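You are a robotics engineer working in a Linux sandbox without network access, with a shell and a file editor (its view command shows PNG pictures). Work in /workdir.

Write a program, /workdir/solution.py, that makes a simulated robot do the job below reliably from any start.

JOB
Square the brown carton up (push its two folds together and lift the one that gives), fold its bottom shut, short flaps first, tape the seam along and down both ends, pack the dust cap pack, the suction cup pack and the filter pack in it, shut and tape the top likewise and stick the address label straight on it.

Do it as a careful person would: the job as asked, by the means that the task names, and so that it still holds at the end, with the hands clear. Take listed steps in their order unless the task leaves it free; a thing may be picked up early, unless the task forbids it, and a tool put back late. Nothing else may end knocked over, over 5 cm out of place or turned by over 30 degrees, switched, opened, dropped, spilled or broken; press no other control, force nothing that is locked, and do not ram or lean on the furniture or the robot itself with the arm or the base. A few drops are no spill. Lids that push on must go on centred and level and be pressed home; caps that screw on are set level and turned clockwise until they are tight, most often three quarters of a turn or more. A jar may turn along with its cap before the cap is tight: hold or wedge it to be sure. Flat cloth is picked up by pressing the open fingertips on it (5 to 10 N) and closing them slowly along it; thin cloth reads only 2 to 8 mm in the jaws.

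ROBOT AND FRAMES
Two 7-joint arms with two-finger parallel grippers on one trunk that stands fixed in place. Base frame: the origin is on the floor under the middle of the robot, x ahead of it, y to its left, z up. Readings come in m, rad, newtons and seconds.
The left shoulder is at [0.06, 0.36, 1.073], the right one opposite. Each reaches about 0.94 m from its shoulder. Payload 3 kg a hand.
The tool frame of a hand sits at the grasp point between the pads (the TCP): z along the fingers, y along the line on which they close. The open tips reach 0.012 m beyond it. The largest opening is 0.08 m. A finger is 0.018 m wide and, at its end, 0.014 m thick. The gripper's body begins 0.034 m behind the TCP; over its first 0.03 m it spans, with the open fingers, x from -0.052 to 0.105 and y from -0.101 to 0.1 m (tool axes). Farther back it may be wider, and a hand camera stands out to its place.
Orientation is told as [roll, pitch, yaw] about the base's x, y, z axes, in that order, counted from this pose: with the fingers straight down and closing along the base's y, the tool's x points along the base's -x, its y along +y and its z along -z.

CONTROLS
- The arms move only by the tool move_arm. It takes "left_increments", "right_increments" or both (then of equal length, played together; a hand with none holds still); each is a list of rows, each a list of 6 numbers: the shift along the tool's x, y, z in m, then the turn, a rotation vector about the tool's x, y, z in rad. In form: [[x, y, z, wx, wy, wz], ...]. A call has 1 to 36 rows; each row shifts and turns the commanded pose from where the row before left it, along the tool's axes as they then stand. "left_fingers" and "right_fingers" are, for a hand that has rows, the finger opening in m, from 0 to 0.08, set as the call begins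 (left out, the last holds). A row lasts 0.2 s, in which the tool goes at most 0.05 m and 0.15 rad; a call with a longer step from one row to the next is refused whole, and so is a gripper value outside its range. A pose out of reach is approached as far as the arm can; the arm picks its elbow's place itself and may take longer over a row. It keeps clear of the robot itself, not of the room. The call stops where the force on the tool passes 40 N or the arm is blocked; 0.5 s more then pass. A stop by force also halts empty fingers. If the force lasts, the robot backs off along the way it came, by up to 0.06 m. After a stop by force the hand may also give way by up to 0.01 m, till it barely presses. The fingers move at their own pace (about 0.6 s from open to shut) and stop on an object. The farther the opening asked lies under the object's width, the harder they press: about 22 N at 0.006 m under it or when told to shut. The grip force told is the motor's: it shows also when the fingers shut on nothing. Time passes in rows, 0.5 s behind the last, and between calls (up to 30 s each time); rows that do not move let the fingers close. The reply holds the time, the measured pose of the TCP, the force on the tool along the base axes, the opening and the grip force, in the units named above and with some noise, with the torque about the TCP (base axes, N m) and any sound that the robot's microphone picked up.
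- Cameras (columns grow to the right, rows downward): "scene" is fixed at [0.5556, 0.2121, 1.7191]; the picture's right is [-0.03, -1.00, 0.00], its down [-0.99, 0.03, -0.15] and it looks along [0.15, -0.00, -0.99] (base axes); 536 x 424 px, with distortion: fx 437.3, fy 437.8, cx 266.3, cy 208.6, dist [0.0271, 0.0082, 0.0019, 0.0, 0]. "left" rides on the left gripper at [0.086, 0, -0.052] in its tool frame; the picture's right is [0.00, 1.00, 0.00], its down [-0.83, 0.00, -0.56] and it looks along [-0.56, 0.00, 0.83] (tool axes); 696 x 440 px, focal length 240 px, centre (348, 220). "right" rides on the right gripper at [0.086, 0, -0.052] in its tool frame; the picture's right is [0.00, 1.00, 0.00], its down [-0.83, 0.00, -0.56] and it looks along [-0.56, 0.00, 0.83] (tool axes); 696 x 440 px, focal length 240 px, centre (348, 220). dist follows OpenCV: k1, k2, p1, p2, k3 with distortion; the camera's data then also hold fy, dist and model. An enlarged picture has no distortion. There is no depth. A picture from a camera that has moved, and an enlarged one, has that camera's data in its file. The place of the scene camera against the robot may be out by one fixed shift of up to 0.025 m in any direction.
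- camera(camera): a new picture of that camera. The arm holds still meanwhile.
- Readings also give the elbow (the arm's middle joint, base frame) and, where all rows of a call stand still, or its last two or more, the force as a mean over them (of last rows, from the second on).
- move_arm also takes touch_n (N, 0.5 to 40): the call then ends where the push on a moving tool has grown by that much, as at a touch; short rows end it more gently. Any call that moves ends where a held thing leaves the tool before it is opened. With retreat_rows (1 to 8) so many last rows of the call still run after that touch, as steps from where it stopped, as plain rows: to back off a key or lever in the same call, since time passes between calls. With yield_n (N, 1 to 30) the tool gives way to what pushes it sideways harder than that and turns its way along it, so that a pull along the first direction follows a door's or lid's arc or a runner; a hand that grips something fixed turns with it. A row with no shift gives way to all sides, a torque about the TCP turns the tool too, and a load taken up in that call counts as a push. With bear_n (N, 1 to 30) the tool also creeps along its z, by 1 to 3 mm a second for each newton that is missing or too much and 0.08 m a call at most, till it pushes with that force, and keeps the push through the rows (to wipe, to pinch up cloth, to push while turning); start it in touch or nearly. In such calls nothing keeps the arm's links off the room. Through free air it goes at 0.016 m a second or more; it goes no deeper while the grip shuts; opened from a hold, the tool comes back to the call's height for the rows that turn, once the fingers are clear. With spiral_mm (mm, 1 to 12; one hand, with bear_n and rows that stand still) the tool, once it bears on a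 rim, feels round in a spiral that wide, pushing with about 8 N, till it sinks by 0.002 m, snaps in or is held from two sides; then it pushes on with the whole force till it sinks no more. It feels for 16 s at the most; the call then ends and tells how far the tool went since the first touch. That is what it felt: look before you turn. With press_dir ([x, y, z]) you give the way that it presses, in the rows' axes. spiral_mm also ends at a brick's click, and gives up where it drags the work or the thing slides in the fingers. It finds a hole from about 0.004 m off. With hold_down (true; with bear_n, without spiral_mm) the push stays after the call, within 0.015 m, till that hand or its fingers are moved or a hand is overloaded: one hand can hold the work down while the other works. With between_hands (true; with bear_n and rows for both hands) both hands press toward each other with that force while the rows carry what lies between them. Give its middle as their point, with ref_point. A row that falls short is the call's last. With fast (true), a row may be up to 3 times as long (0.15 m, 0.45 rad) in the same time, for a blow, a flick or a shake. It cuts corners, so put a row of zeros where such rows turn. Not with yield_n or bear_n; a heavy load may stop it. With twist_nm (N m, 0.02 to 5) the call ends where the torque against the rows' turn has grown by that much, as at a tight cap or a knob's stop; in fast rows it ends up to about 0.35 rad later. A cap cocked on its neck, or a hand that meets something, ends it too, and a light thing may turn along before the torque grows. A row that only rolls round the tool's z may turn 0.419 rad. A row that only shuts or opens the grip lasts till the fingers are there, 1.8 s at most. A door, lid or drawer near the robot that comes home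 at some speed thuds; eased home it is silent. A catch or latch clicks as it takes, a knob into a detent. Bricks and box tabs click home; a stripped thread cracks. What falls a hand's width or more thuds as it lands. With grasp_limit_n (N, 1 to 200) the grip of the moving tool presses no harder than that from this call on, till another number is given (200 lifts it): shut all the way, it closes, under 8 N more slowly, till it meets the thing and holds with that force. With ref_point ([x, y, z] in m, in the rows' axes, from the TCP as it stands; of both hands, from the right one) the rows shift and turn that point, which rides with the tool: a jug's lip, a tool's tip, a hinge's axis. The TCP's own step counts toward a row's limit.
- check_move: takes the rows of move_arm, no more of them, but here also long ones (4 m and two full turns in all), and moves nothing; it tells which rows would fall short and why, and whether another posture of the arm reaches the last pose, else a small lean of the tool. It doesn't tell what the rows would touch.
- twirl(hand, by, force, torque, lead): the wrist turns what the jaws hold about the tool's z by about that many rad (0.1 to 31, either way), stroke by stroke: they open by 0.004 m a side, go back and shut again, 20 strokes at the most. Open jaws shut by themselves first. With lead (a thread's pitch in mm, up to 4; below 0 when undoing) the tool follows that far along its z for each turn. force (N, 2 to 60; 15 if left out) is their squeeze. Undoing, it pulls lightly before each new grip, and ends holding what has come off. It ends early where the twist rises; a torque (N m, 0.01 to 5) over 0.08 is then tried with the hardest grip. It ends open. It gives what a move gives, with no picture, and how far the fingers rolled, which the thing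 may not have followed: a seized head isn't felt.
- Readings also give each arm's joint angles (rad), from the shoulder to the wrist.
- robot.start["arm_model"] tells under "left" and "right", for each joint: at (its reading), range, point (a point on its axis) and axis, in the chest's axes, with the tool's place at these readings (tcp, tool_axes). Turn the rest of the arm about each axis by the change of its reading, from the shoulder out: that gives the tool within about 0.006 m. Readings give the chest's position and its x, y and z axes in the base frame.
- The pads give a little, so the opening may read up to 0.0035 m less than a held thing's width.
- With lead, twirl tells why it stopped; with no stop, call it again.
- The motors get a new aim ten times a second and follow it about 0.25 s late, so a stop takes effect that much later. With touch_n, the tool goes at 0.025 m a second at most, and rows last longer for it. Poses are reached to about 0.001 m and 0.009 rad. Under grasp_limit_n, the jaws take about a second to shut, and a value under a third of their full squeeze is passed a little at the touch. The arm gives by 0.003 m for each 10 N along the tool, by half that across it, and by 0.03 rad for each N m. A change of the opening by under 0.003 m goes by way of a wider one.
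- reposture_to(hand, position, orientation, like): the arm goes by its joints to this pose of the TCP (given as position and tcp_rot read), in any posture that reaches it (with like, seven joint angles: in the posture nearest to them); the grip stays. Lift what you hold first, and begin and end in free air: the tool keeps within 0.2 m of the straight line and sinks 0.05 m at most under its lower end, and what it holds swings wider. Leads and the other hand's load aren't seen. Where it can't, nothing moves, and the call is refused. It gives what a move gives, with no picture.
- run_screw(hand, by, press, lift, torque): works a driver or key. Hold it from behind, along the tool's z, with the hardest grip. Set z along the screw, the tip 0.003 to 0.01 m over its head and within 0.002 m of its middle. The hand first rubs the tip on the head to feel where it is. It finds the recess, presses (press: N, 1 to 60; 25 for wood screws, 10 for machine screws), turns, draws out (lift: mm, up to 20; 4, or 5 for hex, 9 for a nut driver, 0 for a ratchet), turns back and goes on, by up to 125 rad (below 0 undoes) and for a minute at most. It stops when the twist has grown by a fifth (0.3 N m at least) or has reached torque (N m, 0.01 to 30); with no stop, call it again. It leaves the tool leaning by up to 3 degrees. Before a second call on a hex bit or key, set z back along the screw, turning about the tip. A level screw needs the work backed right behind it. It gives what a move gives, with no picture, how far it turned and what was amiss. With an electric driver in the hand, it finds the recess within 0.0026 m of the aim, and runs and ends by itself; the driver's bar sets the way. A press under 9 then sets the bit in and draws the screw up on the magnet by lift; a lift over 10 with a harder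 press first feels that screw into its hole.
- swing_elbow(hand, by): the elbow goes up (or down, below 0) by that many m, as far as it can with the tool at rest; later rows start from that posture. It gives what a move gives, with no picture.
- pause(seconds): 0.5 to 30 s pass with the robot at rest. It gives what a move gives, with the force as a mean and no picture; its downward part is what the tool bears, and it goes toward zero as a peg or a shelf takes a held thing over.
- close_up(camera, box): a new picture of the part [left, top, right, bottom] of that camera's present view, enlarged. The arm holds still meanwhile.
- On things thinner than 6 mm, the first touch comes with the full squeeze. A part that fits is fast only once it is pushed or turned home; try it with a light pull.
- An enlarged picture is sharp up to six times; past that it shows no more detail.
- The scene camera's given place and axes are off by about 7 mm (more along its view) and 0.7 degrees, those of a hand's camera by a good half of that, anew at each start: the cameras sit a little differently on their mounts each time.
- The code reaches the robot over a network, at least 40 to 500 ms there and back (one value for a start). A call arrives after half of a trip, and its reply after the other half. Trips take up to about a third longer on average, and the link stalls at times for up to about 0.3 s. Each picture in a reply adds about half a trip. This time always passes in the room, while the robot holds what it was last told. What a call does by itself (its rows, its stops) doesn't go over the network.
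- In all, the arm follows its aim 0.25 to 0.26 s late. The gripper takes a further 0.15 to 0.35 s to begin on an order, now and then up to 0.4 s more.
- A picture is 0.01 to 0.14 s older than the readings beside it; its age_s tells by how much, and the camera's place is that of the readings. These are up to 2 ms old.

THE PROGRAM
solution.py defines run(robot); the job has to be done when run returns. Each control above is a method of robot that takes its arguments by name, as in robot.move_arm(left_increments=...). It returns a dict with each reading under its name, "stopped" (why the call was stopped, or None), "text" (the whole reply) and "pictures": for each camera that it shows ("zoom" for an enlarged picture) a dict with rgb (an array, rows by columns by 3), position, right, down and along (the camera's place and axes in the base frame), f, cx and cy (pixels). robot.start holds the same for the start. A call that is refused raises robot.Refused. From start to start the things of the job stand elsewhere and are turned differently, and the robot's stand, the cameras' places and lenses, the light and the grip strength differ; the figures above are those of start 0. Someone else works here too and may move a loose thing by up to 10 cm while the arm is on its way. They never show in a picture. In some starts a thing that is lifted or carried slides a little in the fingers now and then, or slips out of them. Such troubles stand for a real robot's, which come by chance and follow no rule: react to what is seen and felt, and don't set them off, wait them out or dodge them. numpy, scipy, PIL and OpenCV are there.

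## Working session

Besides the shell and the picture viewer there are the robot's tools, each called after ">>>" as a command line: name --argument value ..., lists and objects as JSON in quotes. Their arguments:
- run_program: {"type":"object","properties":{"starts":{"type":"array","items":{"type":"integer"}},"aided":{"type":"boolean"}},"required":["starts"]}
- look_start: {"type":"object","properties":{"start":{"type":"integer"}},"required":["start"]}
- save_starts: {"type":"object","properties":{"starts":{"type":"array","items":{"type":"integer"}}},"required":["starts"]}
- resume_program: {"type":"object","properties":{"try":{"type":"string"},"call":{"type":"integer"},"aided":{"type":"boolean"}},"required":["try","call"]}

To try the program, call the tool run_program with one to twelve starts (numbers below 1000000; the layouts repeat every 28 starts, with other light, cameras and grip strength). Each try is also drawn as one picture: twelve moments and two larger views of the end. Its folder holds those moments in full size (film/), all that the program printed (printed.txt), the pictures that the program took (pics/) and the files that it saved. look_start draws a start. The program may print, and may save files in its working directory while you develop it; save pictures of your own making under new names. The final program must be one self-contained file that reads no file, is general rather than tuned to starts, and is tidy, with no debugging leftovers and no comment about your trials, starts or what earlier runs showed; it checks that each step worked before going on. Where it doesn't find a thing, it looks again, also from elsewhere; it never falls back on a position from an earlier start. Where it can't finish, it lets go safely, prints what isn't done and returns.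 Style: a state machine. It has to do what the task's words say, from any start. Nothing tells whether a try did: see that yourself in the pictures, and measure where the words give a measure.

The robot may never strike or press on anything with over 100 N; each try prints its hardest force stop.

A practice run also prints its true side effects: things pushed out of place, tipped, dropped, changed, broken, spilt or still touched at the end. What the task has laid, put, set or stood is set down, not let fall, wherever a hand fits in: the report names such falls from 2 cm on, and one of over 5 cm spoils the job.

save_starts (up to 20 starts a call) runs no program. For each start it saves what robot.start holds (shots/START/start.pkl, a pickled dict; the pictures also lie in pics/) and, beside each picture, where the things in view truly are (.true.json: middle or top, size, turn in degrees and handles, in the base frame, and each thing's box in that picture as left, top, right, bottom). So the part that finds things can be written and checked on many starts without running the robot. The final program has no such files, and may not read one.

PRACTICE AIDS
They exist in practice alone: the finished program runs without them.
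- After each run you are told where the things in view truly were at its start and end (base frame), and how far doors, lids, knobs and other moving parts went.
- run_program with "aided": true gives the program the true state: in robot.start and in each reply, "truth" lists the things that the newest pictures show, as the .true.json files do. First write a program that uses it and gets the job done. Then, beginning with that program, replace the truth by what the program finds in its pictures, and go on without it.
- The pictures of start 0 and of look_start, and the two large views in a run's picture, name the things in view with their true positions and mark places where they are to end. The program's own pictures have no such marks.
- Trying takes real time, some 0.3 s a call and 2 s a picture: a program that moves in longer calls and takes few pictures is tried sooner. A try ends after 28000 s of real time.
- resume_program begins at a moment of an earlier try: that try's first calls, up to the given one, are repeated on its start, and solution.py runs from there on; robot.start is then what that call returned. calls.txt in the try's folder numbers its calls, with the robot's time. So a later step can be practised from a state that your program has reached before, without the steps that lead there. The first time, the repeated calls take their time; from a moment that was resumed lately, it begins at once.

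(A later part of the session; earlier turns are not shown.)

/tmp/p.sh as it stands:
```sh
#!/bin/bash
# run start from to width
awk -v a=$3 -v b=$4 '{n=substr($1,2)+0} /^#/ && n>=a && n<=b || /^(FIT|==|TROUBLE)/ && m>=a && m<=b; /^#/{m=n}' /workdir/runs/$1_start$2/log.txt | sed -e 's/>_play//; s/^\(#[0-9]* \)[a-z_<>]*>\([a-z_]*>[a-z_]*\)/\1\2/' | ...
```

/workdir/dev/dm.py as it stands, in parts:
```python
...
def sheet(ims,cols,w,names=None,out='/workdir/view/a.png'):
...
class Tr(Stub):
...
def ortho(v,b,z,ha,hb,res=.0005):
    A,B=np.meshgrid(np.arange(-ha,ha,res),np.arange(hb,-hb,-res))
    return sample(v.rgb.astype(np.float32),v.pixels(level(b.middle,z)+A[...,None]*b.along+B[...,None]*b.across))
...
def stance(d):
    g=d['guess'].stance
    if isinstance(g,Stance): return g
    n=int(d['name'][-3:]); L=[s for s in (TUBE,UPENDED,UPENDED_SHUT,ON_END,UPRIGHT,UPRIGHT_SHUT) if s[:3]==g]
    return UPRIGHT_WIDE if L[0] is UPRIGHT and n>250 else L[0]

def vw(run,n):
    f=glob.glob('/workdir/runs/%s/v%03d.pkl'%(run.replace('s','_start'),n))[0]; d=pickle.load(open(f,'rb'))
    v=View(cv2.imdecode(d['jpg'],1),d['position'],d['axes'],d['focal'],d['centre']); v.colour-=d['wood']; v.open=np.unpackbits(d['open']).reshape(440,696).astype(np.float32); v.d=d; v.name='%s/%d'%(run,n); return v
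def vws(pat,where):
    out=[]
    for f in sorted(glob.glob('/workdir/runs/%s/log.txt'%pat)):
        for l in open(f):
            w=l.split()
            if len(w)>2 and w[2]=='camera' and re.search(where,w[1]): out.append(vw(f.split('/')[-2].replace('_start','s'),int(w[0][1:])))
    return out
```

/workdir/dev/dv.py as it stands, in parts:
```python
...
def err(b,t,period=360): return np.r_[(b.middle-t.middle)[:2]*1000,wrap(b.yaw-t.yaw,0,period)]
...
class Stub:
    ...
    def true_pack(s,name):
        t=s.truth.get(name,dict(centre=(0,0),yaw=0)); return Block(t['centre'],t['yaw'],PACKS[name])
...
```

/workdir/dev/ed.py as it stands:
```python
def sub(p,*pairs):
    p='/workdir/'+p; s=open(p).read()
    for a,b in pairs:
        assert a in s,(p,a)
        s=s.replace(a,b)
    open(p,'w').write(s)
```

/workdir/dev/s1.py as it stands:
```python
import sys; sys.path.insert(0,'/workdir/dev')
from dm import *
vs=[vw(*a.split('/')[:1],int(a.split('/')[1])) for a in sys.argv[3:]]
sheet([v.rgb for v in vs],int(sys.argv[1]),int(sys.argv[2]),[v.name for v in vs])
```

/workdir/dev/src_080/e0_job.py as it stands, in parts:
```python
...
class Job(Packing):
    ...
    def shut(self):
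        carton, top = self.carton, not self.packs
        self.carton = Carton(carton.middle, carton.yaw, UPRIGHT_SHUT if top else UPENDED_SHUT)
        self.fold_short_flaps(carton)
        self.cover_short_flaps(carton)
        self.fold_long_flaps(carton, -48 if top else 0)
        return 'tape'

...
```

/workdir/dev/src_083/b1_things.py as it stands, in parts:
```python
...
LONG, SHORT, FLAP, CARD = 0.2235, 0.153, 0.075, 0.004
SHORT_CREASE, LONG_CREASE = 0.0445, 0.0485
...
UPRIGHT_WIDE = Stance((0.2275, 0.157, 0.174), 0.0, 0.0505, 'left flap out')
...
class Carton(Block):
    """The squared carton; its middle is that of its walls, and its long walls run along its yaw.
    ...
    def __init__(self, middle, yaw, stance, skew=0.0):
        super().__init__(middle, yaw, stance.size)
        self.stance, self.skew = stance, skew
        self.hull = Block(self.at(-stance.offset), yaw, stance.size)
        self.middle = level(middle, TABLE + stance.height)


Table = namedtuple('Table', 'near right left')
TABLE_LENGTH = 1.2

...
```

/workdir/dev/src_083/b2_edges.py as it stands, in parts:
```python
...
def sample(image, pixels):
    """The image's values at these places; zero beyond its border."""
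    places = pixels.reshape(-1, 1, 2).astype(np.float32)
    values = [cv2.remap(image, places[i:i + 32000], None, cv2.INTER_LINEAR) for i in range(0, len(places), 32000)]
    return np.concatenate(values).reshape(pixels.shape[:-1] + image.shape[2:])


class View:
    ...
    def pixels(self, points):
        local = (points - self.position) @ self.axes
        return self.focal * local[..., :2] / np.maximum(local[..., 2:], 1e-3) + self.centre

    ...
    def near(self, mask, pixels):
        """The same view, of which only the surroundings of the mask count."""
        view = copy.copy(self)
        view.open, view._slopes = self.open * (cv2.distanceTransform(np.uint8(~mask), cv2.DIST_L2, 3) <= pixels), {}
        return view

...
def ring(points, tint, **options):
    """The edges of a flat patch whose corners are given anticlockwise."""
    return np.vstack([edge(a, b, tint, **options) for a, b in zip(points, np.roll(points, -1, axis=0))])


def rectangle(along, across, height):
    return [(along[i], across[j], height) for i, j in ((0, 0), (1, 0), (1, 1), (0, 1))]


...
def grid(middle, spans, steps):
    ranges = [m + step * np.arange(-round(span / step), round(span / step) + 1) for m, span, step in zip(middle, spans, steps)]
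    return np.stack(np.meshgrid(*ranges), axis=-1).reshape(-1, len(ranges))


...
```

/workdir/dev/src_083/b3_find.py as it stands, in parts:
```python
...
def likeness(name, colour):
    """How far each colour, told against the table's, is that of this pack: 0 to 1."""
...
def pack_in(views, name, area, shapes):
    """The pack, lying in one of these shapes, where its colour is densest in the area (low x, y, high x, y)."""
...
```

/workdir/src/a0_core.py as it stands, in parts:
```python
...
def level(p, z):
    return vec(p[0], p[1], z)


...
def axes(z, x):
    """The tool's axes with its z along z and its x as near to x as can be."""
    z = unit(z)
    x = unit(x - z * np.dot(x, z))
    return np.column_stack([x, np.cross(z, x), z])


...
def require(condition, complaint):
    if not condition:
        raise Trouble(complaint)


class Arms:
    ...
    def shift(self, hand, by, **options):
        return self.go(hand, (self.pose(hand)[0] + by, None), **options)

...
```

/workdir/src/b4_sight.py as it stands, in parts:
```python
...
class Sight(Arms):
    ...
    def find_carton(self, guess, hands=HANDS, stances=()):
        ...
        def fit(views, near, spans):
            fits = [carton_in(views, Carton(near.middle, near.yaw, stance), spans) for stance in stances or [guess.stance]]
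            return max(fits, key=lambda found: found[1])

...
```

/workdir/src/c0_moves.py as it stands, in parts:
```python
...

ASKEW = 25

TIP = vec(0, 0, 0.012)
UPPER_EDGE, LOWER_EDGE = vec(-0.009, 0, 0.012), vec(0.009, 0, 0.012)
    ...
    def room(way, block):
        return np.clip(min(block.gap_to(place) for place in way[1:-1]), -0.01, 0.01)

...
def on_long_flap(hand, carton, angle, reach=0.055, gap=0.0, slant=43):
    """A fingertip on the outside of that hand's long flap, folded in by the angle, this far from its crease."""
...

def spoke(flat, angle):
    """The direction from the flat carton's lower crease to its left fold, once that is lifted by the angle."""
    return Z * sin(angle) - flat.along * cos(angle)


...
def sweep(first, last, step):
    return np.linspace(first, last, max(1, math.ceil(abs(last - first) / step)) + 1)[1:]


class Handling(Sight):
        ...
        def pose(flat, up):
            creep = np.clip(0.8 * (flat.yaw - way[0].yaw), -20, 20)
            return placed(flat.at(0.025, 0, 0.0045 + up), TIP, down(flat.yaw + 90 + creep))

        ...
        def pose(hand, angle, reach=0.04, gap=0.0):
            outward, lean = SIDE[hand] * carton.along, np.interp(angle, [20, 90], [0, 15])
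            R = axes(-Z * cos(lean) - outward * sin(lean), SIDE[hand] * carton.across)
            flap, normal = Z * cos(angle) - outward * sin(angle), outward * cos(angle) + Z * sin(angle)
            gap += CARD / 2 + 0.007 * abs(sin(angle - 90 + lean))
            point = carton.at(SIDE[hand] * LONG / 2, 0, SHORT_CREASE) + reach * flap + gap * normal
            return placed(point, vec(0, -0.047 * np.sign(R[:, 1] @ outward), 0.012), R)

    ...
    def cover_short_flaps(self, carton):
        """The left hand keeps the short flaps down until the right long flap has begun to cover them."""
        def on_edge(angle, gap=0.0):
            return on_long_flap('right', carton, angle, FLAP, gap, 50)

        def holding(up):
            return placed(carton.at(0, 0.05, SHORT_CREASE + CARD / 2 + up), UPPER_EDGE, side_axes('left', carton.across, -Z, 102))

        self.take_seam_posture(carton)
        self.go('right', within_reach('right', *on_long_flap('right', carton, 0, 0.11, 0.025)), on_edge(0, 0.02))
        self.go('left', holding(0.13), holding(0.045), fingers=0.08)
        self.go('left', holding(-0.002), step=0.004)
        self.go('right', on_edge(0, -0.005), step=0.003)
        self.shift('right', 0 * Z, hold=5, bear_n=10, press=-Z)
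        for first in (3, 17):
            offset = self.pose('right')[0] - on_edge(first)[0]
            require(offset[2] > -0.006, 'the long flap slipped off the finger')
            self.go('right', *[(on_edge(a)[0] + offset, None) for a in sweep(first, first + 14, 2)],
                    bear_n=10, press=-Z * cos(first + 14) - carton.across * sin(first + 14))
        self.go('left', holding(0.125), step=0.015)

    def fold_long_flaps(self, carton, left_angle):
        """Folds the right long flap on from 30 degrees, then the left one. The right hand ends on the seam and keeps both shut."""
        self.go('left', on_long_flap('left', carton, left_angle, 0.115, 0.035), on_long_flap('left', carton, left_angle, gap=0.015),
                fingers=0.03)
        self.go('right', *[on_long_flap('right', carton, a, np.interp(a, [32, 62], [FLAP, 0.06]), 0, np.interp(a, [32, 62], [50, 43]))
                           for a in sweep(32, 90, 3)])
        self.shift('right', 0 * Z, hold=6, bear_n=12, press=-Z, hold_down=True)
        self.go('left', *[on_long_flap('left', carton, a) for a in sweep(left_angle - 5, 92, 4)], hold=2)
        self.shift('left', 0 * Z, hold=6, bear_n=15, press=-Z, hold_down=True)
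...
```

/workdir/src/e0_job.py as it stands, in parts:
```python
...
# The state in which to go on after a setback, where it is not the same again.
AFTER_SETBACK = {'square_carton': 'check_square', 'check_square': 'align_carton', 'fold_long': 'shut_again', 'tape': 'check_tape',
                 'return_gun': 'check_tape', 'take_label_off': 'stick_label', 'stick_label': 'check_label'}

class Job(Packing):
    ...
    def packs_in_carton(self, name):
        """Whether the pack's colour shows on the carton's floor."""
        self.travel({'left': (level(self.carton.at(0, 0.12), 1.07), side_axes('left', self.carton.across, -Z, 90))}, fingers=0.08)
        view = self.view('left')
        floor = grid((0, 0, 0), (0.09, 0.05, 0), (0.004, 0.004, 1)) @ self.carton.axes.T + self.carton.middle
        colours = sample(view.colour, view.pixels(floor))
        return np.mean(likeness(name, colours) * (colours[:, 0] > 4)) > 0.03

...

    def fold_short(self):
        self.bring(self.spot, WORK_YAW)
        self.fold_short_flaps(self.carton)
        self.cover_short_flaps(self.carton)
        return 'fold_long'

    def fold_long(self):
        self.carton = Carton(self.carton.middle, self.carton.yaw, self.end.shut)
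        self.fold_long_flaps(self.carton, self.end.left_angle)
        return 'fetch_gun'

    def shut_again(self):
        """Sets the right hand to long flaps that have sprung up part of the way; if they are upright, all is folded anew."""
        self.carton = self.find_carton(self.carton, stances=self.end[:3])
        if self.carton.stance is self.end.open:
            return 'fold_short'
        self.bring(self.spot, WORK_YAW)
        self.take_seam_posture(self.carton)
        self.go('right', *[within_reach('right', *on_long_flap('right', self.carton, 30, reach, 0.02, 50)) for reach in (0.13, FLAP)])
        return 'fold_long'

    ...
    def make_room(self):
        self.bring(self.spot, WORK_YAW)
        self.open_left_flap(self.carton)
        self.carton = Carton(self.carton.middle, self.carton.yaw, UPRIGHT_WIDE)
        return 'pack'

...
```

```bash
cd /workdir; python3 - <<'E'
import sys; sys.path.insert(0,'dev')
from ed import sub
sub('src/c0_moves.py',
('''def spoke(flat, angle):''','''def folding_right_flap(carton, first, last):
    """The right hand's way between these angles of its long flap. Halfway it leans well back, to leave the left hand room."""
    marks = (29, COVERED, 62)
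    return [on_long_flap('right', carton, a, np.interp(a, marks, (FLAP, 0.068, 0.06)), 0, np.interp(a, marks, (50, 35, 43)))
            for a in sweep(first, last, 3)]


def spoke(flat, angle):'''),
('ASKEW = 25\n','''ASKEW = 25
COVERED = 46  # From this angle on, a long flap presses risen short flaps down instead of jamming on them.
'''),
('''        """The left hand keeps the short flaps down until the right long flap has begun to cover them."""''',
'''        """The left hand keeps the short flaps down until the right long flap covers them.

        That flap is first led by its edge, pressing down, so that the light carton does not slide."""'''),
('carton.at(0, 0.05, SHORT_CREASE + CARD / 2 + up)','carton.at(0, 0.052, SHORT_CREASE + CARD / 2 + up)'),
('''        for first in (3, 17):
            offset = self.pose('right')[0] - on_edge(first)[0]
            require(offset[2] > -0.006, 'the long flap slipped off the finger')
            self.go('right', *[(on_edge(a)[0] + offset, None) for a in sweep(first, first + 14, 2)],
                    bear_n=10, press=-Z * cos(first + 14) - carton.across * sin(first + 14))
        self.go('left', holding(0.125), step=0.015)

    def fold_long_flaps(self, carton, left_angle):
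        """Folds the right long flap on from 30 degrees, then the left one. The right hand ends on the seam and keeps both shut."""
        self.go('left', on_long_flap('left', carton, left_angle, 0.115, 0.035), on_long_flap('left', carton, left_angle, gap=0.015),
                fingers=0.03)
        self.go('right', *[on_long_flap('right', carton, a, np.interp(a, [32, 62], [FLAP, 0.06]), 0, np.interp(a, [32, 62], [50, 43]))
                           for a in sweep(32, 90, 3)])
        self.shift('right', 0 * Z, hold=6, bear_n=12, press=-Z, hold_down=True)
''','''        angle = 3
        while angle < 29 and (offset := self.pose('right')[0] - on_edge(angle)[0])[2] > -0.006:
            first, angle = angle, angle + 13
            self.go('right', *[(on_edge(a)[0] + offset, None) for a in sweep(first, angle, 2)],
                    bear_n=10, press=-Z * cos(angle) - carton.across * sin(angle))
        self.go('right', *folding_right_flap(carton, angle, COVERED))
        self.go('left', holding(0.125), step=0.015)

    def shut_right_flap(self, carton, left_angle):
        """The left hand waits behind its own flap, which stands at that angle, while the right one folds on."""
        self.go('left', on_long_flap('left', carton, left_angle, 0.115, 0.035), on_long_flap('left', carton, left_angle, gap=0.015),
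                fingers=0.03)
        require(not self.go('right', *folding_right_flap(carton, COVERED, 84), touch_n=20), 'the long flap is jammed')
        self.go('right', *folding_right_flap(carton, 84, 90))
        self.shift('right', 0 * Z, hold=6, bear_n=12, press=-Z, hold_down=True)

    def shut_left_flap(self, carton, left_angle):
        """The right hand ends on the seam and keeps both flaps shut."""
'''))
sub('src/e0_job.py',
("""'fold_long': 'shut_again', 'tape': 'check_tape',
                 'return_gun': 'check_tape', 'take_label_off'""","""'fold_right': 'fold_short',
                 'fold_left': 'shut_again', 'tape': 'check_tape', 'return_gun': 'check_tape', 'take_label_off'"""),
('''    def fold_short(self):
        self.bring''','''    def fold_short(self):
        self.carton = self.carton.as_in(self.end.open)
        self.bring'''),
('''        return 'fold_long'

    def fold_long(self):
        self.carton = Carton(self.carton.middle, self.carton.yaw, self.end.shut)
        self.fold_long_flaps(self.carton, self.end.left_angle)
''','''        return 'fold_right'

    def fold_right(self):
        self.shut_right_flap(self.carton, self.end.left_angle)
        return 'fold_left'

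    def fold_left(self):
        self.carton = self.carton.as_in(self.end.shut)
        self.shut_left_flap(self.carton, self.end.left_angle)
'''),
('''30, reach, 0.02, 50)) for reach in (0.13, FLAP)])
        return 'fold_long\'''','''30, reach, 0.02, 50)) for reach in (0.13, FLAP)],
                *folding_right_flap(self.carton, 29, COVERED))
        return 'fold_right\''''),
('self.carton = Carton(self.carton.middle, self.carton.yaw, self.end.shut)','self.carton = self.carton.as_in(self.end.shut)'),
('self.carton = Carton(self.carton.middle, self.carton.yaw, UPRIGHT_WIDE)','self.carton = self.carton.as_in(UPRIGHT_WIDE)'))
sub('src/b1_things.py',('''        self.middle = level(middle, TABLE + stance.height)
''','''        self.middle = level(middle, TABLE + stance.height)

    def as_in(self, stance):
        return Carton(self.middle, self.yaw, stance)
'''))
sub('src/b4_sight.py',('Carton(near.middle, near.yaw, stance), spans)','near.as_in(stance), spans)'))
E
/tmp/p.sh 084 8 345 372 170; /tmp/p.sh 084 40 14 32 170
```

```text
#345 hover>travel L(307 572 120) F(-0.7 -0.0 0.7) g79.7
#346 hover>find_pack camera
FIT #346 pack_in suction cup pack 1 [0.631 0.812] 90.0 [0.35 0.24] cpu 0.4 err [ 0.1  2.3 -0. ]
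#347 pack>lift L(309 582 28) F(0.2 -0.1 -0.1) g67.9
#348 pack>lift touch=8 L(306 577 -17) F(0.6 0.4 0.6) g67.9
#349 lift>grip L(306 577 -17) F(-0.0 -0.0 0.1) g48.5
#350 pack>lift L(309 577 53) F(-0.1 -0.4 -1.1) g48.5
#351 pack>lower_into L(-1 1 230) F(0.2 0.6 -1.0) g48.5
#352 pack>lower_into L(-2 -1 181) F(0.0 -0.1 -0.7) g48.5
#353 pack>lower_into L(-3 0 43) F(0.7 0.2 -1.3) g48.5
#354 pack>lower_into touch=3 L(-2 2 10) F(0.1 -0.9 0.8) g48.5
#355 lower_into>grip L(-2 2 10) F(0.0 -0.2 0.3) g58.5
#356 pack>lower_into L(-2 1 179) F(0.7 0.0 0.4) g58.6
#357 packs_in_carton>travel L(1 117 280) F(-0.2 0.1 -0.7) g79.5
#358 pack>packs_in_carton camera
TROUBLE #358 pack the suction cup pack does not show in the carton
#359 withdraw>travel L(80 424 309) F(0.5 -0.1 -0.4) g79.5 R(-486 -357 309) F(0.6 0.8 0.0) g80.0
#360 let_go>ease L(80 424 309) F(-0.2 -0.2 -0.1) g79.5
#361 ease>reposture reposture_to
#362 let_go>ease R(-486 -356 309) F(-0.2 0.2 0.0) g80.0
#363 ease>reposture reposture_to
#364 packs_in_carton>travel L(-1 122 277) F(0.1 0.1 -0.1) g79.5
#365 find_lost_pack>packs_in_carton camera
== #365 pack t=959 real=1262
#366 look_at>travel L(0 117 286) F(0.3 0.1 -0.4) g79.5 R(-44 -121 280) F(0.4 0.7 0.0) g80.0
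#367 track>look_at camera
#368 track>look_at camera
FIT #368 carton_in  2 [0.674 0.16 ] 31.9 [0.3] cpu 1.2 guess [0. 1. 0.] left flap out 0.174 skew 0.1 err [-0.9  2.1 -0.9]
#369 withdraw>travel R(-483 -352 312) F(0.4 -0.5 -0.5) g80.0
#370 hover>travel L(-177 -210 120) F(0.5 0.2 1.1) g79.5
#371 hover>find_pack camera
FIT #371 pack_in filter pack 1 [ 0.63 -0.11] 0.4 [0.41 0.41] cpu 0.4 err [-0.9  1.   0.4]
#372 pack>lift L(-180 -203 23) F(0.1 0.9 0.5) g65.3
#14 withdraw>travel R(452 -401 1102) F(0.8 0.0 -0.1) g79.7
#15 hover>travel L(747 71 912) F(-0.1 0.0 -0.1) g80.2
#16 hover>find_pack camera
FIT #16 pack_in suction cup pack 1 [0.75 0.07] -72.7 [0.29 0.21] cpu 0.4 err [2.8 0.8 6.3]
#17 move_pack>lift L(751 70 818) F(-0.6 0.6 1.1) g67.9
#18 move_pack>lift touch=8 L(749 70 774) F(0.4 0.1 1.4) g67.9
#19 lift>grip L(749 70 774) F(-0.1 0.1 -0.1) g0.0
#20 move_pack>lift L(749 69 844) F(0.1 0.1 -1.4) g0.0
TROUBLE #20 align_carton the suction cup pack is not in the hand
#21 recover>let_go L(747 75 888) F(0.0 -0.3 0.7) g12.1
#22 withdraw>travel L(519 562 1100) F(0.5 -0.1 0.4) g12.1 R(449 -401 1099) F(-0.7 -0.2 0.5) g79.7
#23 let_go>ease L(519 562 1100) F(-0.2 0.2 0.6) g12.1
#24 ease>reposture reposture_to
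#25 let_go>ease R(449 -401 1099) F(-0.2 -0.1 0.4) g79.7
#26 ease>reposture reposture_to
#27 overview>travel L(599 471 1080) F(-0.4 0.3 0.5) g80.0 R(603 31 1081) F(0.0 1.0 -0.9) g79.7
#28 search>overview camera
#29 search>overview camera
FIT #29 pack_in suction cup pack 2 [ 0.738 -0.002] -78.3 [0.51 0.41] cpu 1.5 err [-3.7  1.3  0.7]
== #29 align_carton t=56 real=105
#30 withdraw>travel R(447 -404 1101) F(0.2 -0.5 0.5) g79.7
#31 look>travel L(617 306 1019) F(0.6 -0.3 -1.0) g80.0
#32 track>look camera
FIT #32 flat_in  1 [0.716 0.305] -89.6 [0.32] cpu 1.2 guess [ 0. -1. -0.] err [-3.5  0.5  0.4]
```

```bash
cd /workdir; cat > /tmp/k1.py <<'E'
import sys; sys.path.insert(0,'/workdir/dev')
from dm import *
ims=[];names=[]
for v in vws(sys.argv[1],'packs_in_carton'):
    C=v.d['carton']; floor = grid((0, 0, 0), (0.09, 0.05, 0), (0.004, 0.004, 1)) @ C.axes.T + C.middle
    c=sample(v.colour,v.pixels(floor)); r=[np.mean(likeness(n,c)*(c[:,0]>4)) for n in PACKS]; r2=[np.mean(likeness(n,c)) for n in PACKS]
    print(v.name,list(v.d['packs'])[0][:4],np.round(r,3),np.round(r2,3),np.round(np.percentile(c[:,0],[10,50,90]),2))
    ims.append(ortho(v,C,C.middle[2],.12,.08,.001)); names.append(v.name)
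sheet(ims,6,240,names)
E
python3 /tmp/k1.py '084*'
```

```text
084s0/325 dust [0.146 0.    0.   ] [0.194 0.003 0.   ] [3.59 4.42 4.87]
084s0/343 suct [0.143 0.031 0.   ] [0.174 0.033 0.   ] [3.69 4.53 5.29]
084s0/361 filt [0.132 0.    0.139] [0.166 0.002 0.149] [3.75 4.54 5.36]
084s30/290 dust [0.131 0.    0.   ] [0.193 0.001 0.   ] [3.59 4.38 4.85]
084s30/308 suct [0.13  0.046 0.   ] [0.192 0.047 0.   ] [3.63 4.4  5.19]
084s30/326 filt [0.134 0.    0.144] [0.187 0.    0.154] [3.77 4.44 5.29]
084s35/285 dust [0.143 0.    0.   ] [0.163 0.002 0.   ] [3.78 4.66 5.03]
084s35/303 suct [0.136 0.046 0.   ] [0.161 0.05  0.   ] [3.83 4.7  5.46]
084s35/335 filt [0.133 0.    0.146] [0.16  0.003 0.155] [3.91 4.75 5.5 ]
084s37/295 dust [0.146 0.    0.   ] [0.197 0.003 0.   ] [3.68 4.51 4.79]
084s37/313 suct [0.136 0.038 0.   ] [0.196 0.044 0.   ] [3.72 4.5  5.35]
084s37/345 filt [0.123 0.    0.105] [0.197 0.002 0.118] [3.56 4.41 5.32]
084s40/318 dust [0.137 0.    0.   ] [0.151 0.004 0.   ] [3.81 4.64 4.94]
084s40/336 suct [0.121 0.051 0.   ] [0.137 0.056 0.   ] [3.77 4.64 5.37]
084s40/354 filt [0.121 0.    0.145] [0.135 0.006 0.155] [3.87 4.72 5.5 ]
084s46/316 dust [0. 0. 0.] [0. 0. 0.] [3.97 4.62 4.78]
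084s46/337 dust [0.161 0.    0.   ] [0.224 0.    0.   ] [3.89 4.66 5.08]
084s46/355 suct [0.159 0.041 0.   ] [0.201 0.042 0.   ] [3.9  4.63 5.41]
084s46/388 filt [0.147 0.049 0.   ] [0.198 0.049 0.   ] [3.88 4.59 5.39]
084s46/423 filt [0.143 0.    0.144] [0.194 0.    0.156] [3.85 4.59 5.44]
084s8/326 dust [0.164 0.    0.   ] [0.183 0.003 0.   ] [3.85 4.53 5.01]
084s8/358 suct [0.17  0.029 0.   ] [0.204 0.034 0.   ] [3.91 4.7  5.53]
084s8/365 suct [0.168 0.033 0.   ] [0.201 0.036 0.   ] [3.9  4.68 5.5 ]
084s8/383 filt [0.164 0.    0.145] [0.203 0.002 0.157] [3.84 4.6  5.43]
```

View /workdir/view/a.png

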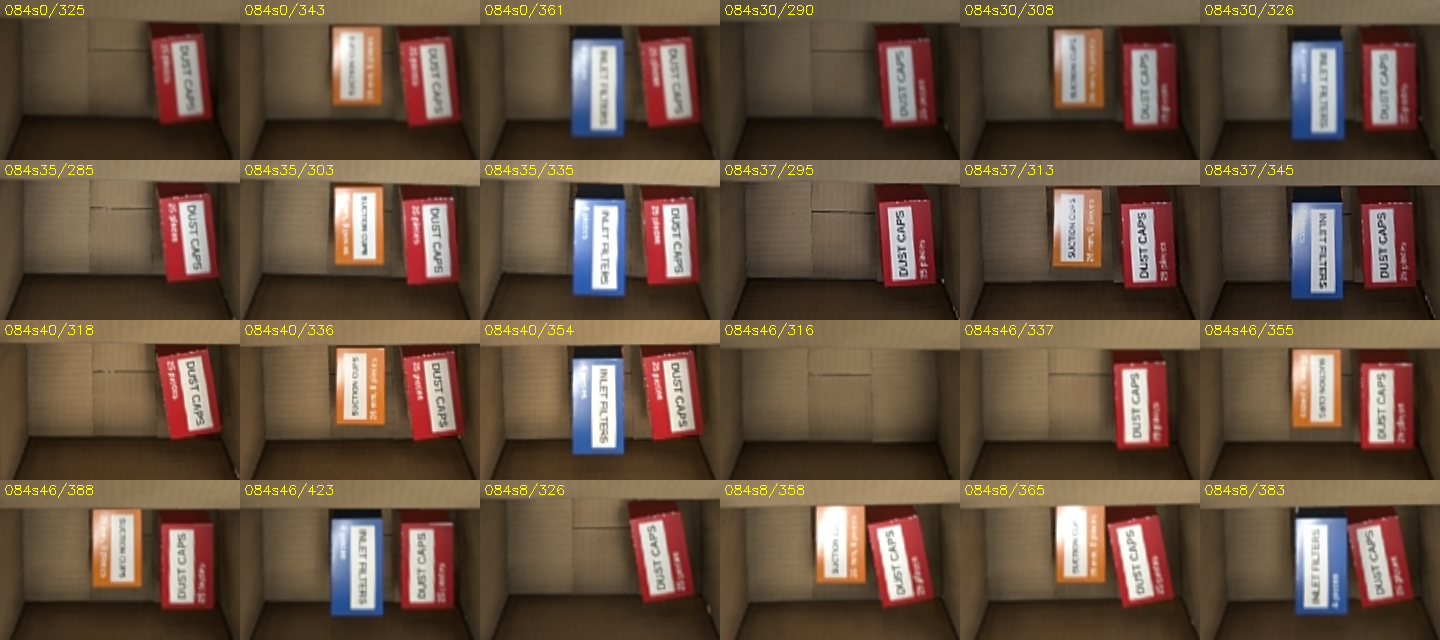

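```bash
cd /workdir; sed -i 's/(colours\[:, 0\] > 4)) > 0.03/(colours[:, 0] > 4)) > 0.01/' src/e0_job.py; /tmp/p.sh 084 46 52 78 175 | grep -v -E "ease|camera"; echo ...; /tmp/p.sh 084 46 302 322 175 | grep -v -E "ease|camera"; echo ...; /tmp/p.sh 084 46 358 412 175 | grep -v -E "ease|camera"
```

```text
#53 hover>travel L(688 56 915) F(0.2 -0.1 1.1) g80.1
FIT #54 pack_in suction cup pack 1 [0.699 0.054] 79.7 [0.37 0.15] cpu 0.5 err [-1.5 -2.5  0.7]
== #54 clear_packs t=120 real=193
#55 withdraw>travel R(450 -399 1100) F(-0.4 -0.6 0.6) g80.2
#56 hover>travel L(701 53 910) F(-0.7 -0.1 0.6) g80.1
FIT #57 pack_in suction cup pack 1 [0.706 0.056] 69.8 [0.26 0.2 ] cpu 0.4 err [ 5.6  0.3 -9.2]
#58 overview>travel L(600 471 1082) F(0.3 0.3 -0.3) g80.1 R(602 30 1083) F(0.1 -0.5 0.5) g80.2
FIT #60 pack_in suction cup pack 2 [0.699 0.055] -99.8 [0.49 0.44] cpu 1.7 err [-0.9 -1.2  1.2]
#61 move_pack>lift L(671 163 889) F(-0.2 0.1 0.6) g73.1 REACH (row 11: the arm would meet the other arm; short by 0.025 m and 0.087 rad)
#62 move_pack>lift L(671 164 889) F(0.2 0.4 -0.4) g73.1 REACH (row 1: the arm would meet the other arm; short by 0.033 m and 0.122 rad)
#63 move_pack>lift L(671 164 889) F(-0.4 -0.2 0.0) g73.1 REACH (row 1: the arm would meet the other arm; short by 0.034 m and 0.122 rad)
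#64 move_pack>lift L(671 164 889) F(0.4 0.2 -0.6) g73.1 REACH (row 1: the arm would meet the other arm; short by 0.034 m and 0.122 rad)
TROUBLE #64 clear_packs a pose was out of reach
#65 recover>let_go L(671 162 932) F(0.5 -0.1 -0.6) g80.1
#66 withdraw>travel L(669 165 1032) F(0.4 -0.1 0.4) g80.1 R(601 30 1083) F(-0.5 0.2 -0.3) g80.2 STOP stopped in row 5 (right hand): the force on the tool passed its limit 
#67 recover>let_go L(665 165 1075) F(-0.4 3.3 -3.3) g80.1 R(602 30 1084) F(-0.1 -3.9 3.0) g80.2
#68 withdraw>travel L(520 556 1104) F(0.8 0.1 0.2) g80.1 R(448 -400 1103) F(-0.1 0.1 0.2) g80.2
== #72 clear_packs t=160 real=236
#73 withdraw>travel R(450 -401 1100) F(-0.8 0.4 -0.6) g80.2
#74 hover>travel L(700 52 915) F(0.9 -0.1 0.3) g80.1
FIT #75 pack_in suction cup pack 1 [0.701 0.055] 78.6 [0.35 0.2 ] cpu 0.3 err [ 0.6 -0.7 -0.4]
#76 move_pack>lift L(699 55 816) F(-0.2 0.7 0.0) g72.9
#77 move_pack>lift touch=8 L(700 56 770) F(-0.5 0.0 -0.4) g72.9
#78 lift>grip L(700 57 770) F(-0.0 0.1 0.3) g51.7
...
#302 withdraw>travel R(-464 -412 308) F(-0.7 -0.3 -0.3) g80.0
#303 hover>travel L(-192 -198 129) F(0.1 -0.1 0.5) g79.7
FIT #304 pack_in dust cap pack 1 [ 0.578 -0.075] -0.2 [0.44 0.46] cpu 0.5 err [-0.4  0.1 -0.2]
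#305 pack>lift L(-196 -195 32) F(-0.0 0.4 0.6) g69.8
#306 pack>lift touch=8 L(-196 -192 -15) F(-0.8 -0.1 0.8) g69.8
#307 lift>grip L(-196 -192 -15) F(0.1 0.1 0.1) g0.0
#308 pack>lift L(-196 -193 57) F(-0.2 0.0 0.9) g0.0
TROUBLE #308 pack the dust cap pack is not in the hand
#309 recover>let_go L(-198 -194 101) F(-1.0 0.4 0.2) g11.8
#310 withdraw>travel L(105 364 313) F(0.1 -0.4 0.6) g11.8 R(-465 -412 309) F(0.1 0.5 -0.3) g80.0
#315 packs_in_carton>travel L(-2 121 280) F(-0.2 -0.2 0.3) g80.1
#317 overview>travel L(126 246 290) F(0.2 -0.1 0.0) g80.1 R(-109 -127 289) F(0.3 -0.7 0.5) g80.0
FIT #319 pack_in dust cap pack 2 [ 0.641 -0.028] -0.7 [0.26 0.22] cpu 1.5 err [ 0.1  0.3 -0.7]
== #319 pack t=832 real=1153
#320 look_at>travel L(1 120 282) F(-0.1 -0.8 -0.3) g80.1 R(-18 -123 284) F(-0.1 -0.1 0.7) g80.0
FIT #322 carton_in  2 [0.625 0.195] 31.9 [0.32] cpu 1.5 guess [ 0.  0. -0.] left flap out 0.174 skew -1.6 err [0.1 1.1 0.1]
...
FIT #358 carton_in  2 [0.624 0.195] 31.7 [0.33] cpu 1.1 guess [-0.  0. -0.] left flap out 0.174 skew -1.6 err [-0.9  0.1 -0.2]
#359 withdraw>travel L(104 365 308) F(-0.4 1.1 -0.9) g80.0
#360 hover>travel R(-34 -367 135) F(-0.7 0.6 0.9) g80.0
FIT #361 pack_in filter pack 1 [ 0.789 -0.132] -26.9 [0.49 0.4 ] cpu 0.3 err [-0.2  0.2  0.1]
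#362 improve>slide_pack R(-31 -366 8) F(0.6 0.8 -0.2) g10.0
#363 improve>slide_pack touch=2 R(-28 -364 -6) F(-0.9 0.5 0.7) g9.9
#364 improve>slide_pack bear_=5 R(-28 -364 -6) F(-1.8 0.3 4.6) g10.0
#365 improve>slide_pack bear_=5 R(-49 -384 -6) F(-0.5 1.8 5.3) g10.2
#366 improve>slide_pack R(-51 -384 30) F(-0.3 0.2 0.7) g10.0
== #366 pack t=951 real=1261
#367 look_at>travel L(0 121 284) F(0.6 0.9 -0.7) g80.0 R(-18 -121 286) F(1.5 0.7 0.1) g80.1
FIT #369 carton_in  2 [0.624 0.195] 31.5 [0.33] cpu 1.3 guess [ 0.  0. -0.] left flap out 0.174 skew -1.8 err [-0.9  0.4 -0.3]
#370 withdraw>travel L(102 364 308) F(0.7 -0.8 0.1) g80.0
#371 hover>travel R(-51 -387 120) F(-0.8 -0.4 -0.1) g80.1
FIT #372 pack_in filter pack 1 [ 0.783 -0.153] -26.7 [0.41 0.39] cpu 0.4 err [-0.9  0.1  0.3]
== #372 pack t=968 real=1278
#373 look_at>travel L(1 121 287) F(0.2 -0.6 0.0) g80.0 R(-23 -121 281) F(0.3 0.3 -0.7) g80.1
FIT #375 carton_in  2 [0.625 0.195] 31.9 [0.33] cpu 1.1 guess [ 0. -0.  0.] left flap out 0.174 skew -1.5 err [-0.5  0.   0. ]
#376 withdraw>travel L(104 366 306) F(-0.7 0.1 -0.1) g80.0
#377 hover>travel R(-47 -379 121) F(0.0 -0.4 0.2) g80.1
FIT #378 pack_in filter pack 1 [ 0.783 -0.151] -26.4 [0.41 0.4 ] cpu 0.4 err [-0.9  2.2  0.6]
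#379 move_pack>lift R(-51 -377 25) F(-0.1 0.8 -0.4) g66.0
#380 move_pack>lift touch=8 R(-48 -378 -16) F(-0.4 -1.3 1.2) g66.0
TROUBLE #380 pack something is in the way of the fingers
#381 recover>let_go R(-47 -378 28) F(0.3 -0.8 0.0) g77.9
#382 withdraw>travel L(103 366 310) F(-0.6 0.2 1.6) g80.0 R(-462 -410 310) F(0.3 0.1 0.3) g77.9
#387 packs_in_carton>travel L(4 119 278) F(0.1 -1.2 0.5) g80.0
#389 overview>travel L(123 246 290) F(-1.5 -0.6 0.2) g80.0 R(-107 -125 290) F(-0.1 -0.5 0.6) g77.9
FIT #391 pack_in filter pack 2 [ 0.783 -0.155] -27.8 [0.46 0.5 ] cpu 1.6 err [-0.7 -1.6 -0.8]
== #391 pack t=1008 real=1316
#392 look_at>travel L(-1 120 282) F(-1.0 0.1 0.1) g80.0 R(-22 -123 283) F(1.1 -0.2 0.6) g77.9
FIT #394 carton_in  2 [0.624 0.195] 31.8 [0.33] cpu 1.5 guess [-0.  0. -0.] left flap out 0.174 skew -1.6 err [-0.7  0.4 -0. ]
#395 withdraw>travel L(102 369 314) F(-0.1 0.1 1.4) g80.0
#396 hover>travel R(-48 -382 119) F(-0.8 0.6 0.2) g77.9
FIT #397 pack_in filter pack 1 [ 0.783 -0.153] -26.6 [0.41 0.38] cpu 0.4 err [-1.1 -0.1  0.4]
#398 move_pack>lift R(-48 -377 23) F(-0.1 1.0 -0.2) g66.0
#399 move_pack>lift touch=8 R(-50 -381 -21) F(0.2 -0.1 0.2) g66.0
#400 lift>grip R(-50 -381 -21) F(-0.1 0.3 -0.0) g47.6
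#401 move_pack>lift R(-50 -382 50) F(0.8 -0.0 -0.8) g47.6
#402 move_pack>set_down R(-166 -179 -1) F(-0.4 -0.1 0.5) g47.6
#403 move_pack>set_down touch=3 R(-163 -180 -21) F(1.0 -0.6 0.9) g47.6
#404 set_down>grip R(-163 -180 -21) F(0.1 0.1 -0.1) g63.4
#405 move_pack>set_down R(-163 -179 29) F(0.3 -0.4 -1.0) g63.4
== #405 pack t=1047 real=1354
#406 look_at>travel L(2 120 282) F(-0.5 0.4 -0.4) g80.0 R(-21 -125 284) F(0.4 0.0 -0.5) g79.8
FIT #408 carton_in  2 [0.625 0.195] 31.8 [0.34] cpu 1.5 guess [ 0. -0. -0.] left flap out 0.174 skew -1.5 err [-0.5 -0.1 -0. ]
#409 withdraw>travel R(-458 -413 308) F(0.5 -0.1 -0.7) g79.8
#410 hover>travel L(-166 -183 122) F(-0.3 0.3 -0.7) g80.0
FIT #411 pack_in filter pack 1 [ 0.58  -0.044] 0.2 [0.41 0.36] cpu 0.4 err [0.1 0.3 0.2]
#412 pack>lift L(-164 -175 24) F(1.2 0.3 -0.7) g66.0
```

```bash
cd /workdir; python3 dev/s1.py 3 464 084s46/54 084s46/57 084s46/75 084s40/16 084s46/378 084s46/397; /tmp/p.sh 084 35 366 400 175 | grep -v -E "ease|camera"
```

```text
FIT #366 carton_in  1 [0.618 0.204] 33.3 [0.31] cpu 1.0 guess [-3.  8.  2.] shut 0.101 skew -0.1 err [-2.3  5.1 -0.5]
#367 look>travel L(273 291 211) F(-0.6 -0.8 -0.7) g79.9 R(46 -14 64) F(0.8 -3.7 13.4) g49.7
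#368 look>reposture reposture_to R(46 -14 64) F(0.1 -2.4 14.6) g49.7
FIT #369 gun_in  1 [0.725 0.609] -10.5 [0.66] cpu 0.4 guess [-1.  1. -0.] err [-1.4  1.3 -0.5]
#370 fetch_gun>grip_gun L(272 293 27) F(-0.1 0.3 -0.3) g42.0 R(46 -14 64) F(-0.1 -3.1 12.6) g49.7
#371 fetch_gun>grip_gun touch=8 L(272 292 -18) F(0.1 0.7 -0.1) g42.0 R(46 -14 64) F(-0.1 -2.8 13.7) g49.7
#372 grip_gun>grip L(271 292 -17) F(0.7 -0.1 0.0) g22.0 R(46 -14 64) F(0.1 -2.8 12.9) g49.7
#373 fetch_gun>raise_gun L(365 134 9) F(0.1 -0.1 1.4) g22.0 T0.23 R(46 -14 64) F(-1.3 -2.1 13.4) g49.9
#374 fetch_gun>raise_gun L(160 288 254) F(-0.1 0.7 0.5) g22.0 T0.19 R(46 -14 64) F(-0.6 -2.4 14.0) g49.9
#375 fetch_gun>raise_gun L(1 249 109) F(0.5 -0.3 0.7) g22.0 T-0.04 R(46 -13 64) F(-0.5 -2.2 14.3) g49.9
FIT #376 handle_in [-3.3 -0.   1.1] 4.5  true [-1.5 -1.6  1.6] 3.9
TROUBLE #376 fetch_gun the tape gun has slipped in the fingers
#377 recover>let_go pause L(1 249 109) F(0.0 -0.0 0.1) g22.0 T-0.04 R(46 -13 64) F(0.1 -2.0 13.2) g49.9
#378 recover>let_go L(1 249 225) F(-0.3 -1.1 -0.2) g22.0 T-0.05 R(46 -13 64) F(-0.3 -2.3 13.7) g49.9
#379 let_go>put_gun_down L(380 147 196) F(-0.2 0.2 0.7) g22.0 T0.25 R(46 -13 64) F(0.1 -1.7 12.7) g49.9
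FIT #380 handle_in [-0.  -0.   0.2] 4.4  true [-1.3 -1.5  0.7] 4.6
#381 let_go>put_gun_down L(376 148 56) F(-0.5 0.1 0.4) g22.0 T0.24 R(46 -13 64) F(1.2 -1.9 12.5) g49.9
#382 let_go>put_gun_down touch=6 L(375 149 33) F(0.2 -0.0 2.6) g22.0 T0.11 R(46 -13 64) F(-0.1 -3.1 12.1) g49.9
#383 put_gun_down>grip L(375 149 31) F(-0.0 0.0 3.9) g41.9 T-0.03 R(46 -13 64) F(0.1 -1.6 13.1) g49.9
#384 let_go>put_gun_down L(375 149 177) F(0.2 0.5 4.1) g41.9 T0.02 R(46 -13 64) F(-0.1 -2.6 13.0) g49.9
#385 recover>let_go L(271 292 177) F(-0.7 -0.6 0.2) g54.0 R(46 -13 64) F(0.4 -2.3 13.3) g49.9
#386 withdraw>travel L(114 352 310) F(1.1 -0.7 -0.4) g54.0 R(46 -13 64) F(0.3 -1.7 13.4) g49.9
== #388 fetch_gun t=983 real=1342
#389 fetch_gun bear_=13 R(46 -13 64) F(0.2 -2.0 13.1) g49.9
#390 look_at>travel L(-2 121 210) F(0.2 1.1 -0.1) g80.0 R(46 -13 64) F(-1.6 -2.9 13.7) g49.9
FIT #391 carton_in  1 [0.618 0.204] 33.3 [0.31] cpu 1.2 guess [-0.  0.  0.] shut 0.101 skew -0.6 err [-2.5  5.3 -0.4]
#392 look>travel L(274 290 210) F(-0.4 -0.6 0.1) g80.0 R(46 -13 64) F(0.4 -1.8 13.1) g49.9
#393 look>reposture reposture_to R(46 -13 64) F(-0.8 -1.8 14.0) g49.9
FIT #394 gun_in  1 [0.726 0.607] -10.5 [0.66] cpu 0.5 guess [-0. -2. -0.] err [-1.1  1.2 -0.5]
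#395 fetch_gun>grip_gun L(273 288 26) F(-0.2 -0.3 0.4) g42.2 R(46 -13 64) F(-0.4 -0.9 13.4) g49.9
#396 fetch_gun>grip_gun touch=8 L(272 291 -18) F(-0.7 0.9 0.0) g42.2 R(46 -13 64) F(0.2 -1.8 13.6) g49.9
#397 grip_gun>grip L(272 291 -17) F(-0.2 0.0 0.2) g21.8 R(46 -13 64) F(-0.0 -1.7 13.0) g50.0
#398 fetch_gun>raise_gun L(365 129 9) F(0.4 -0.1 0.1) g21.8 T0.20 R(46 -13 64) F(-0.8 -1.9 12.7) g50.0
#399 fetch_gun>raise_gun L(161 289 254) F(0.3 0.1 0.9) g21.8 T0.20 R(46 -13 64) F(-1.9 -0.8 14.0) g50.0
#400 fetch_gun>raise_gun L(1 252 110) F(0.1 0.8 0.8) g21.8 T-0.06 R(46 -13 64) F(3.1 -1.7 12.6) g50.0
```

View /workdir/view/a.png

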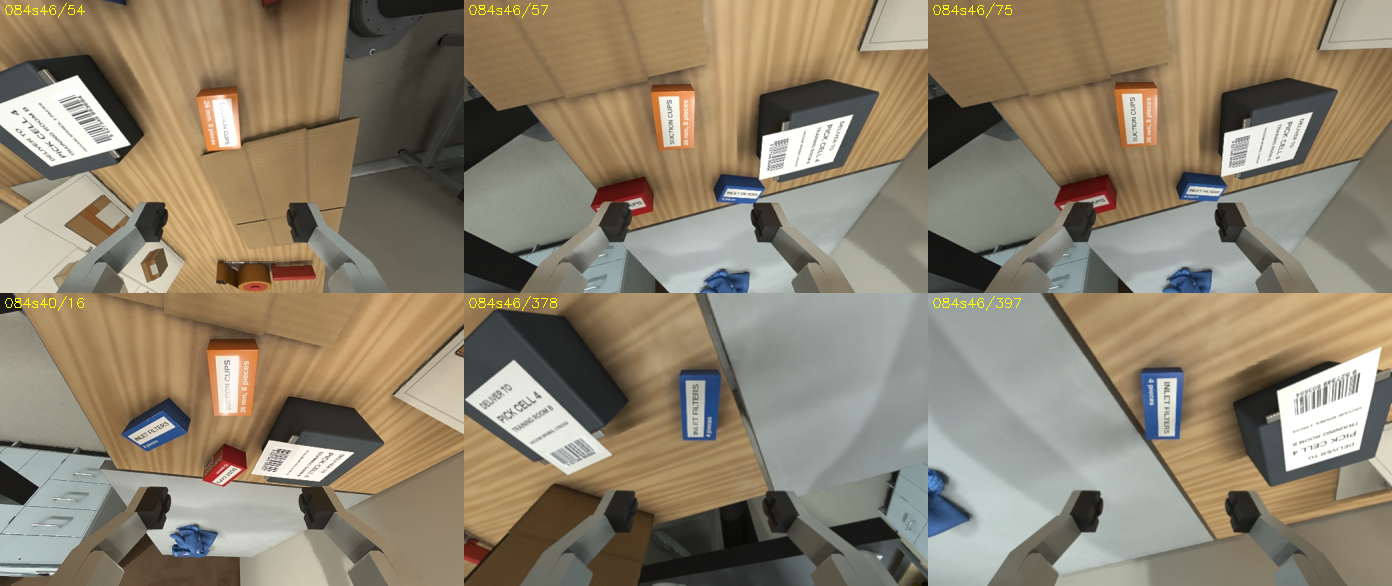

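```bash
cd /workdir; cat > /tmp/k2.py <<'E'
import sys; sys.path.insert(0,'/workdir/dev')
from dm import *
import dv
TINT={'dust cap pack':(REDDER-YELLOWER)/2,'suction cup pack':REDDER,'filter pack':-(REDDER+YELLOWER)/2}
B=dv.box_edges
def tinted(name,shape,k):
    a,b,h=shape[0]/2,shape[1]/2,shape[2]; top=ring(rectangle((-a,a),(-b,b),h),k*TINT[name]); foot=top.copy(); foot[:,:2,2]=0
    foot[:,3]=foot[:,4]=np.cross(top[:,1]-top[:,0],Z)
    return np.vstack([top,foot])
res=collections.defaultdict(list) if 0 else {}
for f in sorted(glob.glob('/workdir/runs/08[34]*/log.txt')):
    run=f.split('/')[-2].replace('_start','s')
    for l in open(f):
        m=re.match(r'FIT #(\d+) pack_in (.*? pack) 1 ',l)
        if not m: continue
        v=vw(run,int(m[1])); name=m[2]; t=Tr(v.d).true_pack(name); before=v.d['packs'][name]
        if abs(v.d['truth'][name]['centre'][2]-t.middle[2])>.003: continue
        area=np.r_[before.middle[:2]-.13,before.middle[:2]+.13]
        for mode in ('old','both','both2','only'):
            dv.box_edges={'old':B,'both':lambda s:np.vstack([B(s),tinted(name,s,1)]),'both2':lambda s:np.vstack([B(s),tinted(name,s,2)]),'only':lambda s:tinted(name,s,1.5)}[mode]
            p,c,d=dv.pack_in([v],name,area,[PACKS[name]]); res.setdefault((name,mode),[]).append([*err(p,t,180),c])
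for k,e in sorted(res.items()):
    e=np.array(e); d=np.hypot(e[:,0],e[:,1]); print(k,len(e),'pos',np.percentile(d,[50,90,100]).round(1),'yaw',np.percentile(abs(e[:,2]),[50,90,100]).round(1),'c',np.percentile(e[:,3],[0,10,50]).round(2))
E
time python3 /tmp/k2.py
```

```text
('dust cap pack', 'both') 25 pos [1.  1.6 1.6] yaw [0.4 0.6 0.8] c [0.34 0.35 0.37]
('dust cap pack', 'both2') 25 pos [1.1 1.7 2. ] yaw [0.4 0.7 1.1] c [0.38 0.38 0.41]
('dust cap pack', 'old') 25 pos [0.6 1.2 1.7] yaw [0.2 0.6 0.8] c [0.4  0.41 0.43]
('dust cap pack', 'only') 25 pos [1.6 2.5 3.5] yaw [0.3 0.7 1.1] c [0.31 0.34 0.38]
('filter pack', 'both') 18 pos [1.3 2.3 2.7] yaw [0.2 0.7 0.9] c [0.38 0.38 0.39]
('filter pack', 'both2') 18 pos [1.4 2.3 3. ] yaw [0.2 0.7 1. ] c [0.41 0.42 0.42]
('filter pack', 'old') 18 pos [1.1 1.8 2.3] yaw [0.4 0.8 0.9] c [0.4  0.4  0.41]
('filter pack', 'only') 18 pos [1.7 2.5 3.2] yaw [0.2 0.7 1. ] c [0.4  0.41 0.42]
('suction cup pack', 'both') 30 pos [ 1.4 10.1 59.9] yaw [ 0.4  5.4 88.4] c [0.16 0.19 0.3 ]
('suction cup pack', 'both2') 30 pos [ 1.5 16.3 63.8] yaw [ 0.5 15.5 52.5] c [0.19 0.21 0.33]
('suction cup pack', 'old') 30 pos [ 1.5  2.9 48.9] yaw [ 0.4  2.9 17.6] c [0.25 0.31 0.37]
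('suction cup pack', 'only') 30 pos [ 4.  21.6 34.9] yaw [ 1.7 52.  52.5] c [0.17 0.19 0.26]
real	2m52.581s
user	2m32.157s
sys	0m20.161s
```

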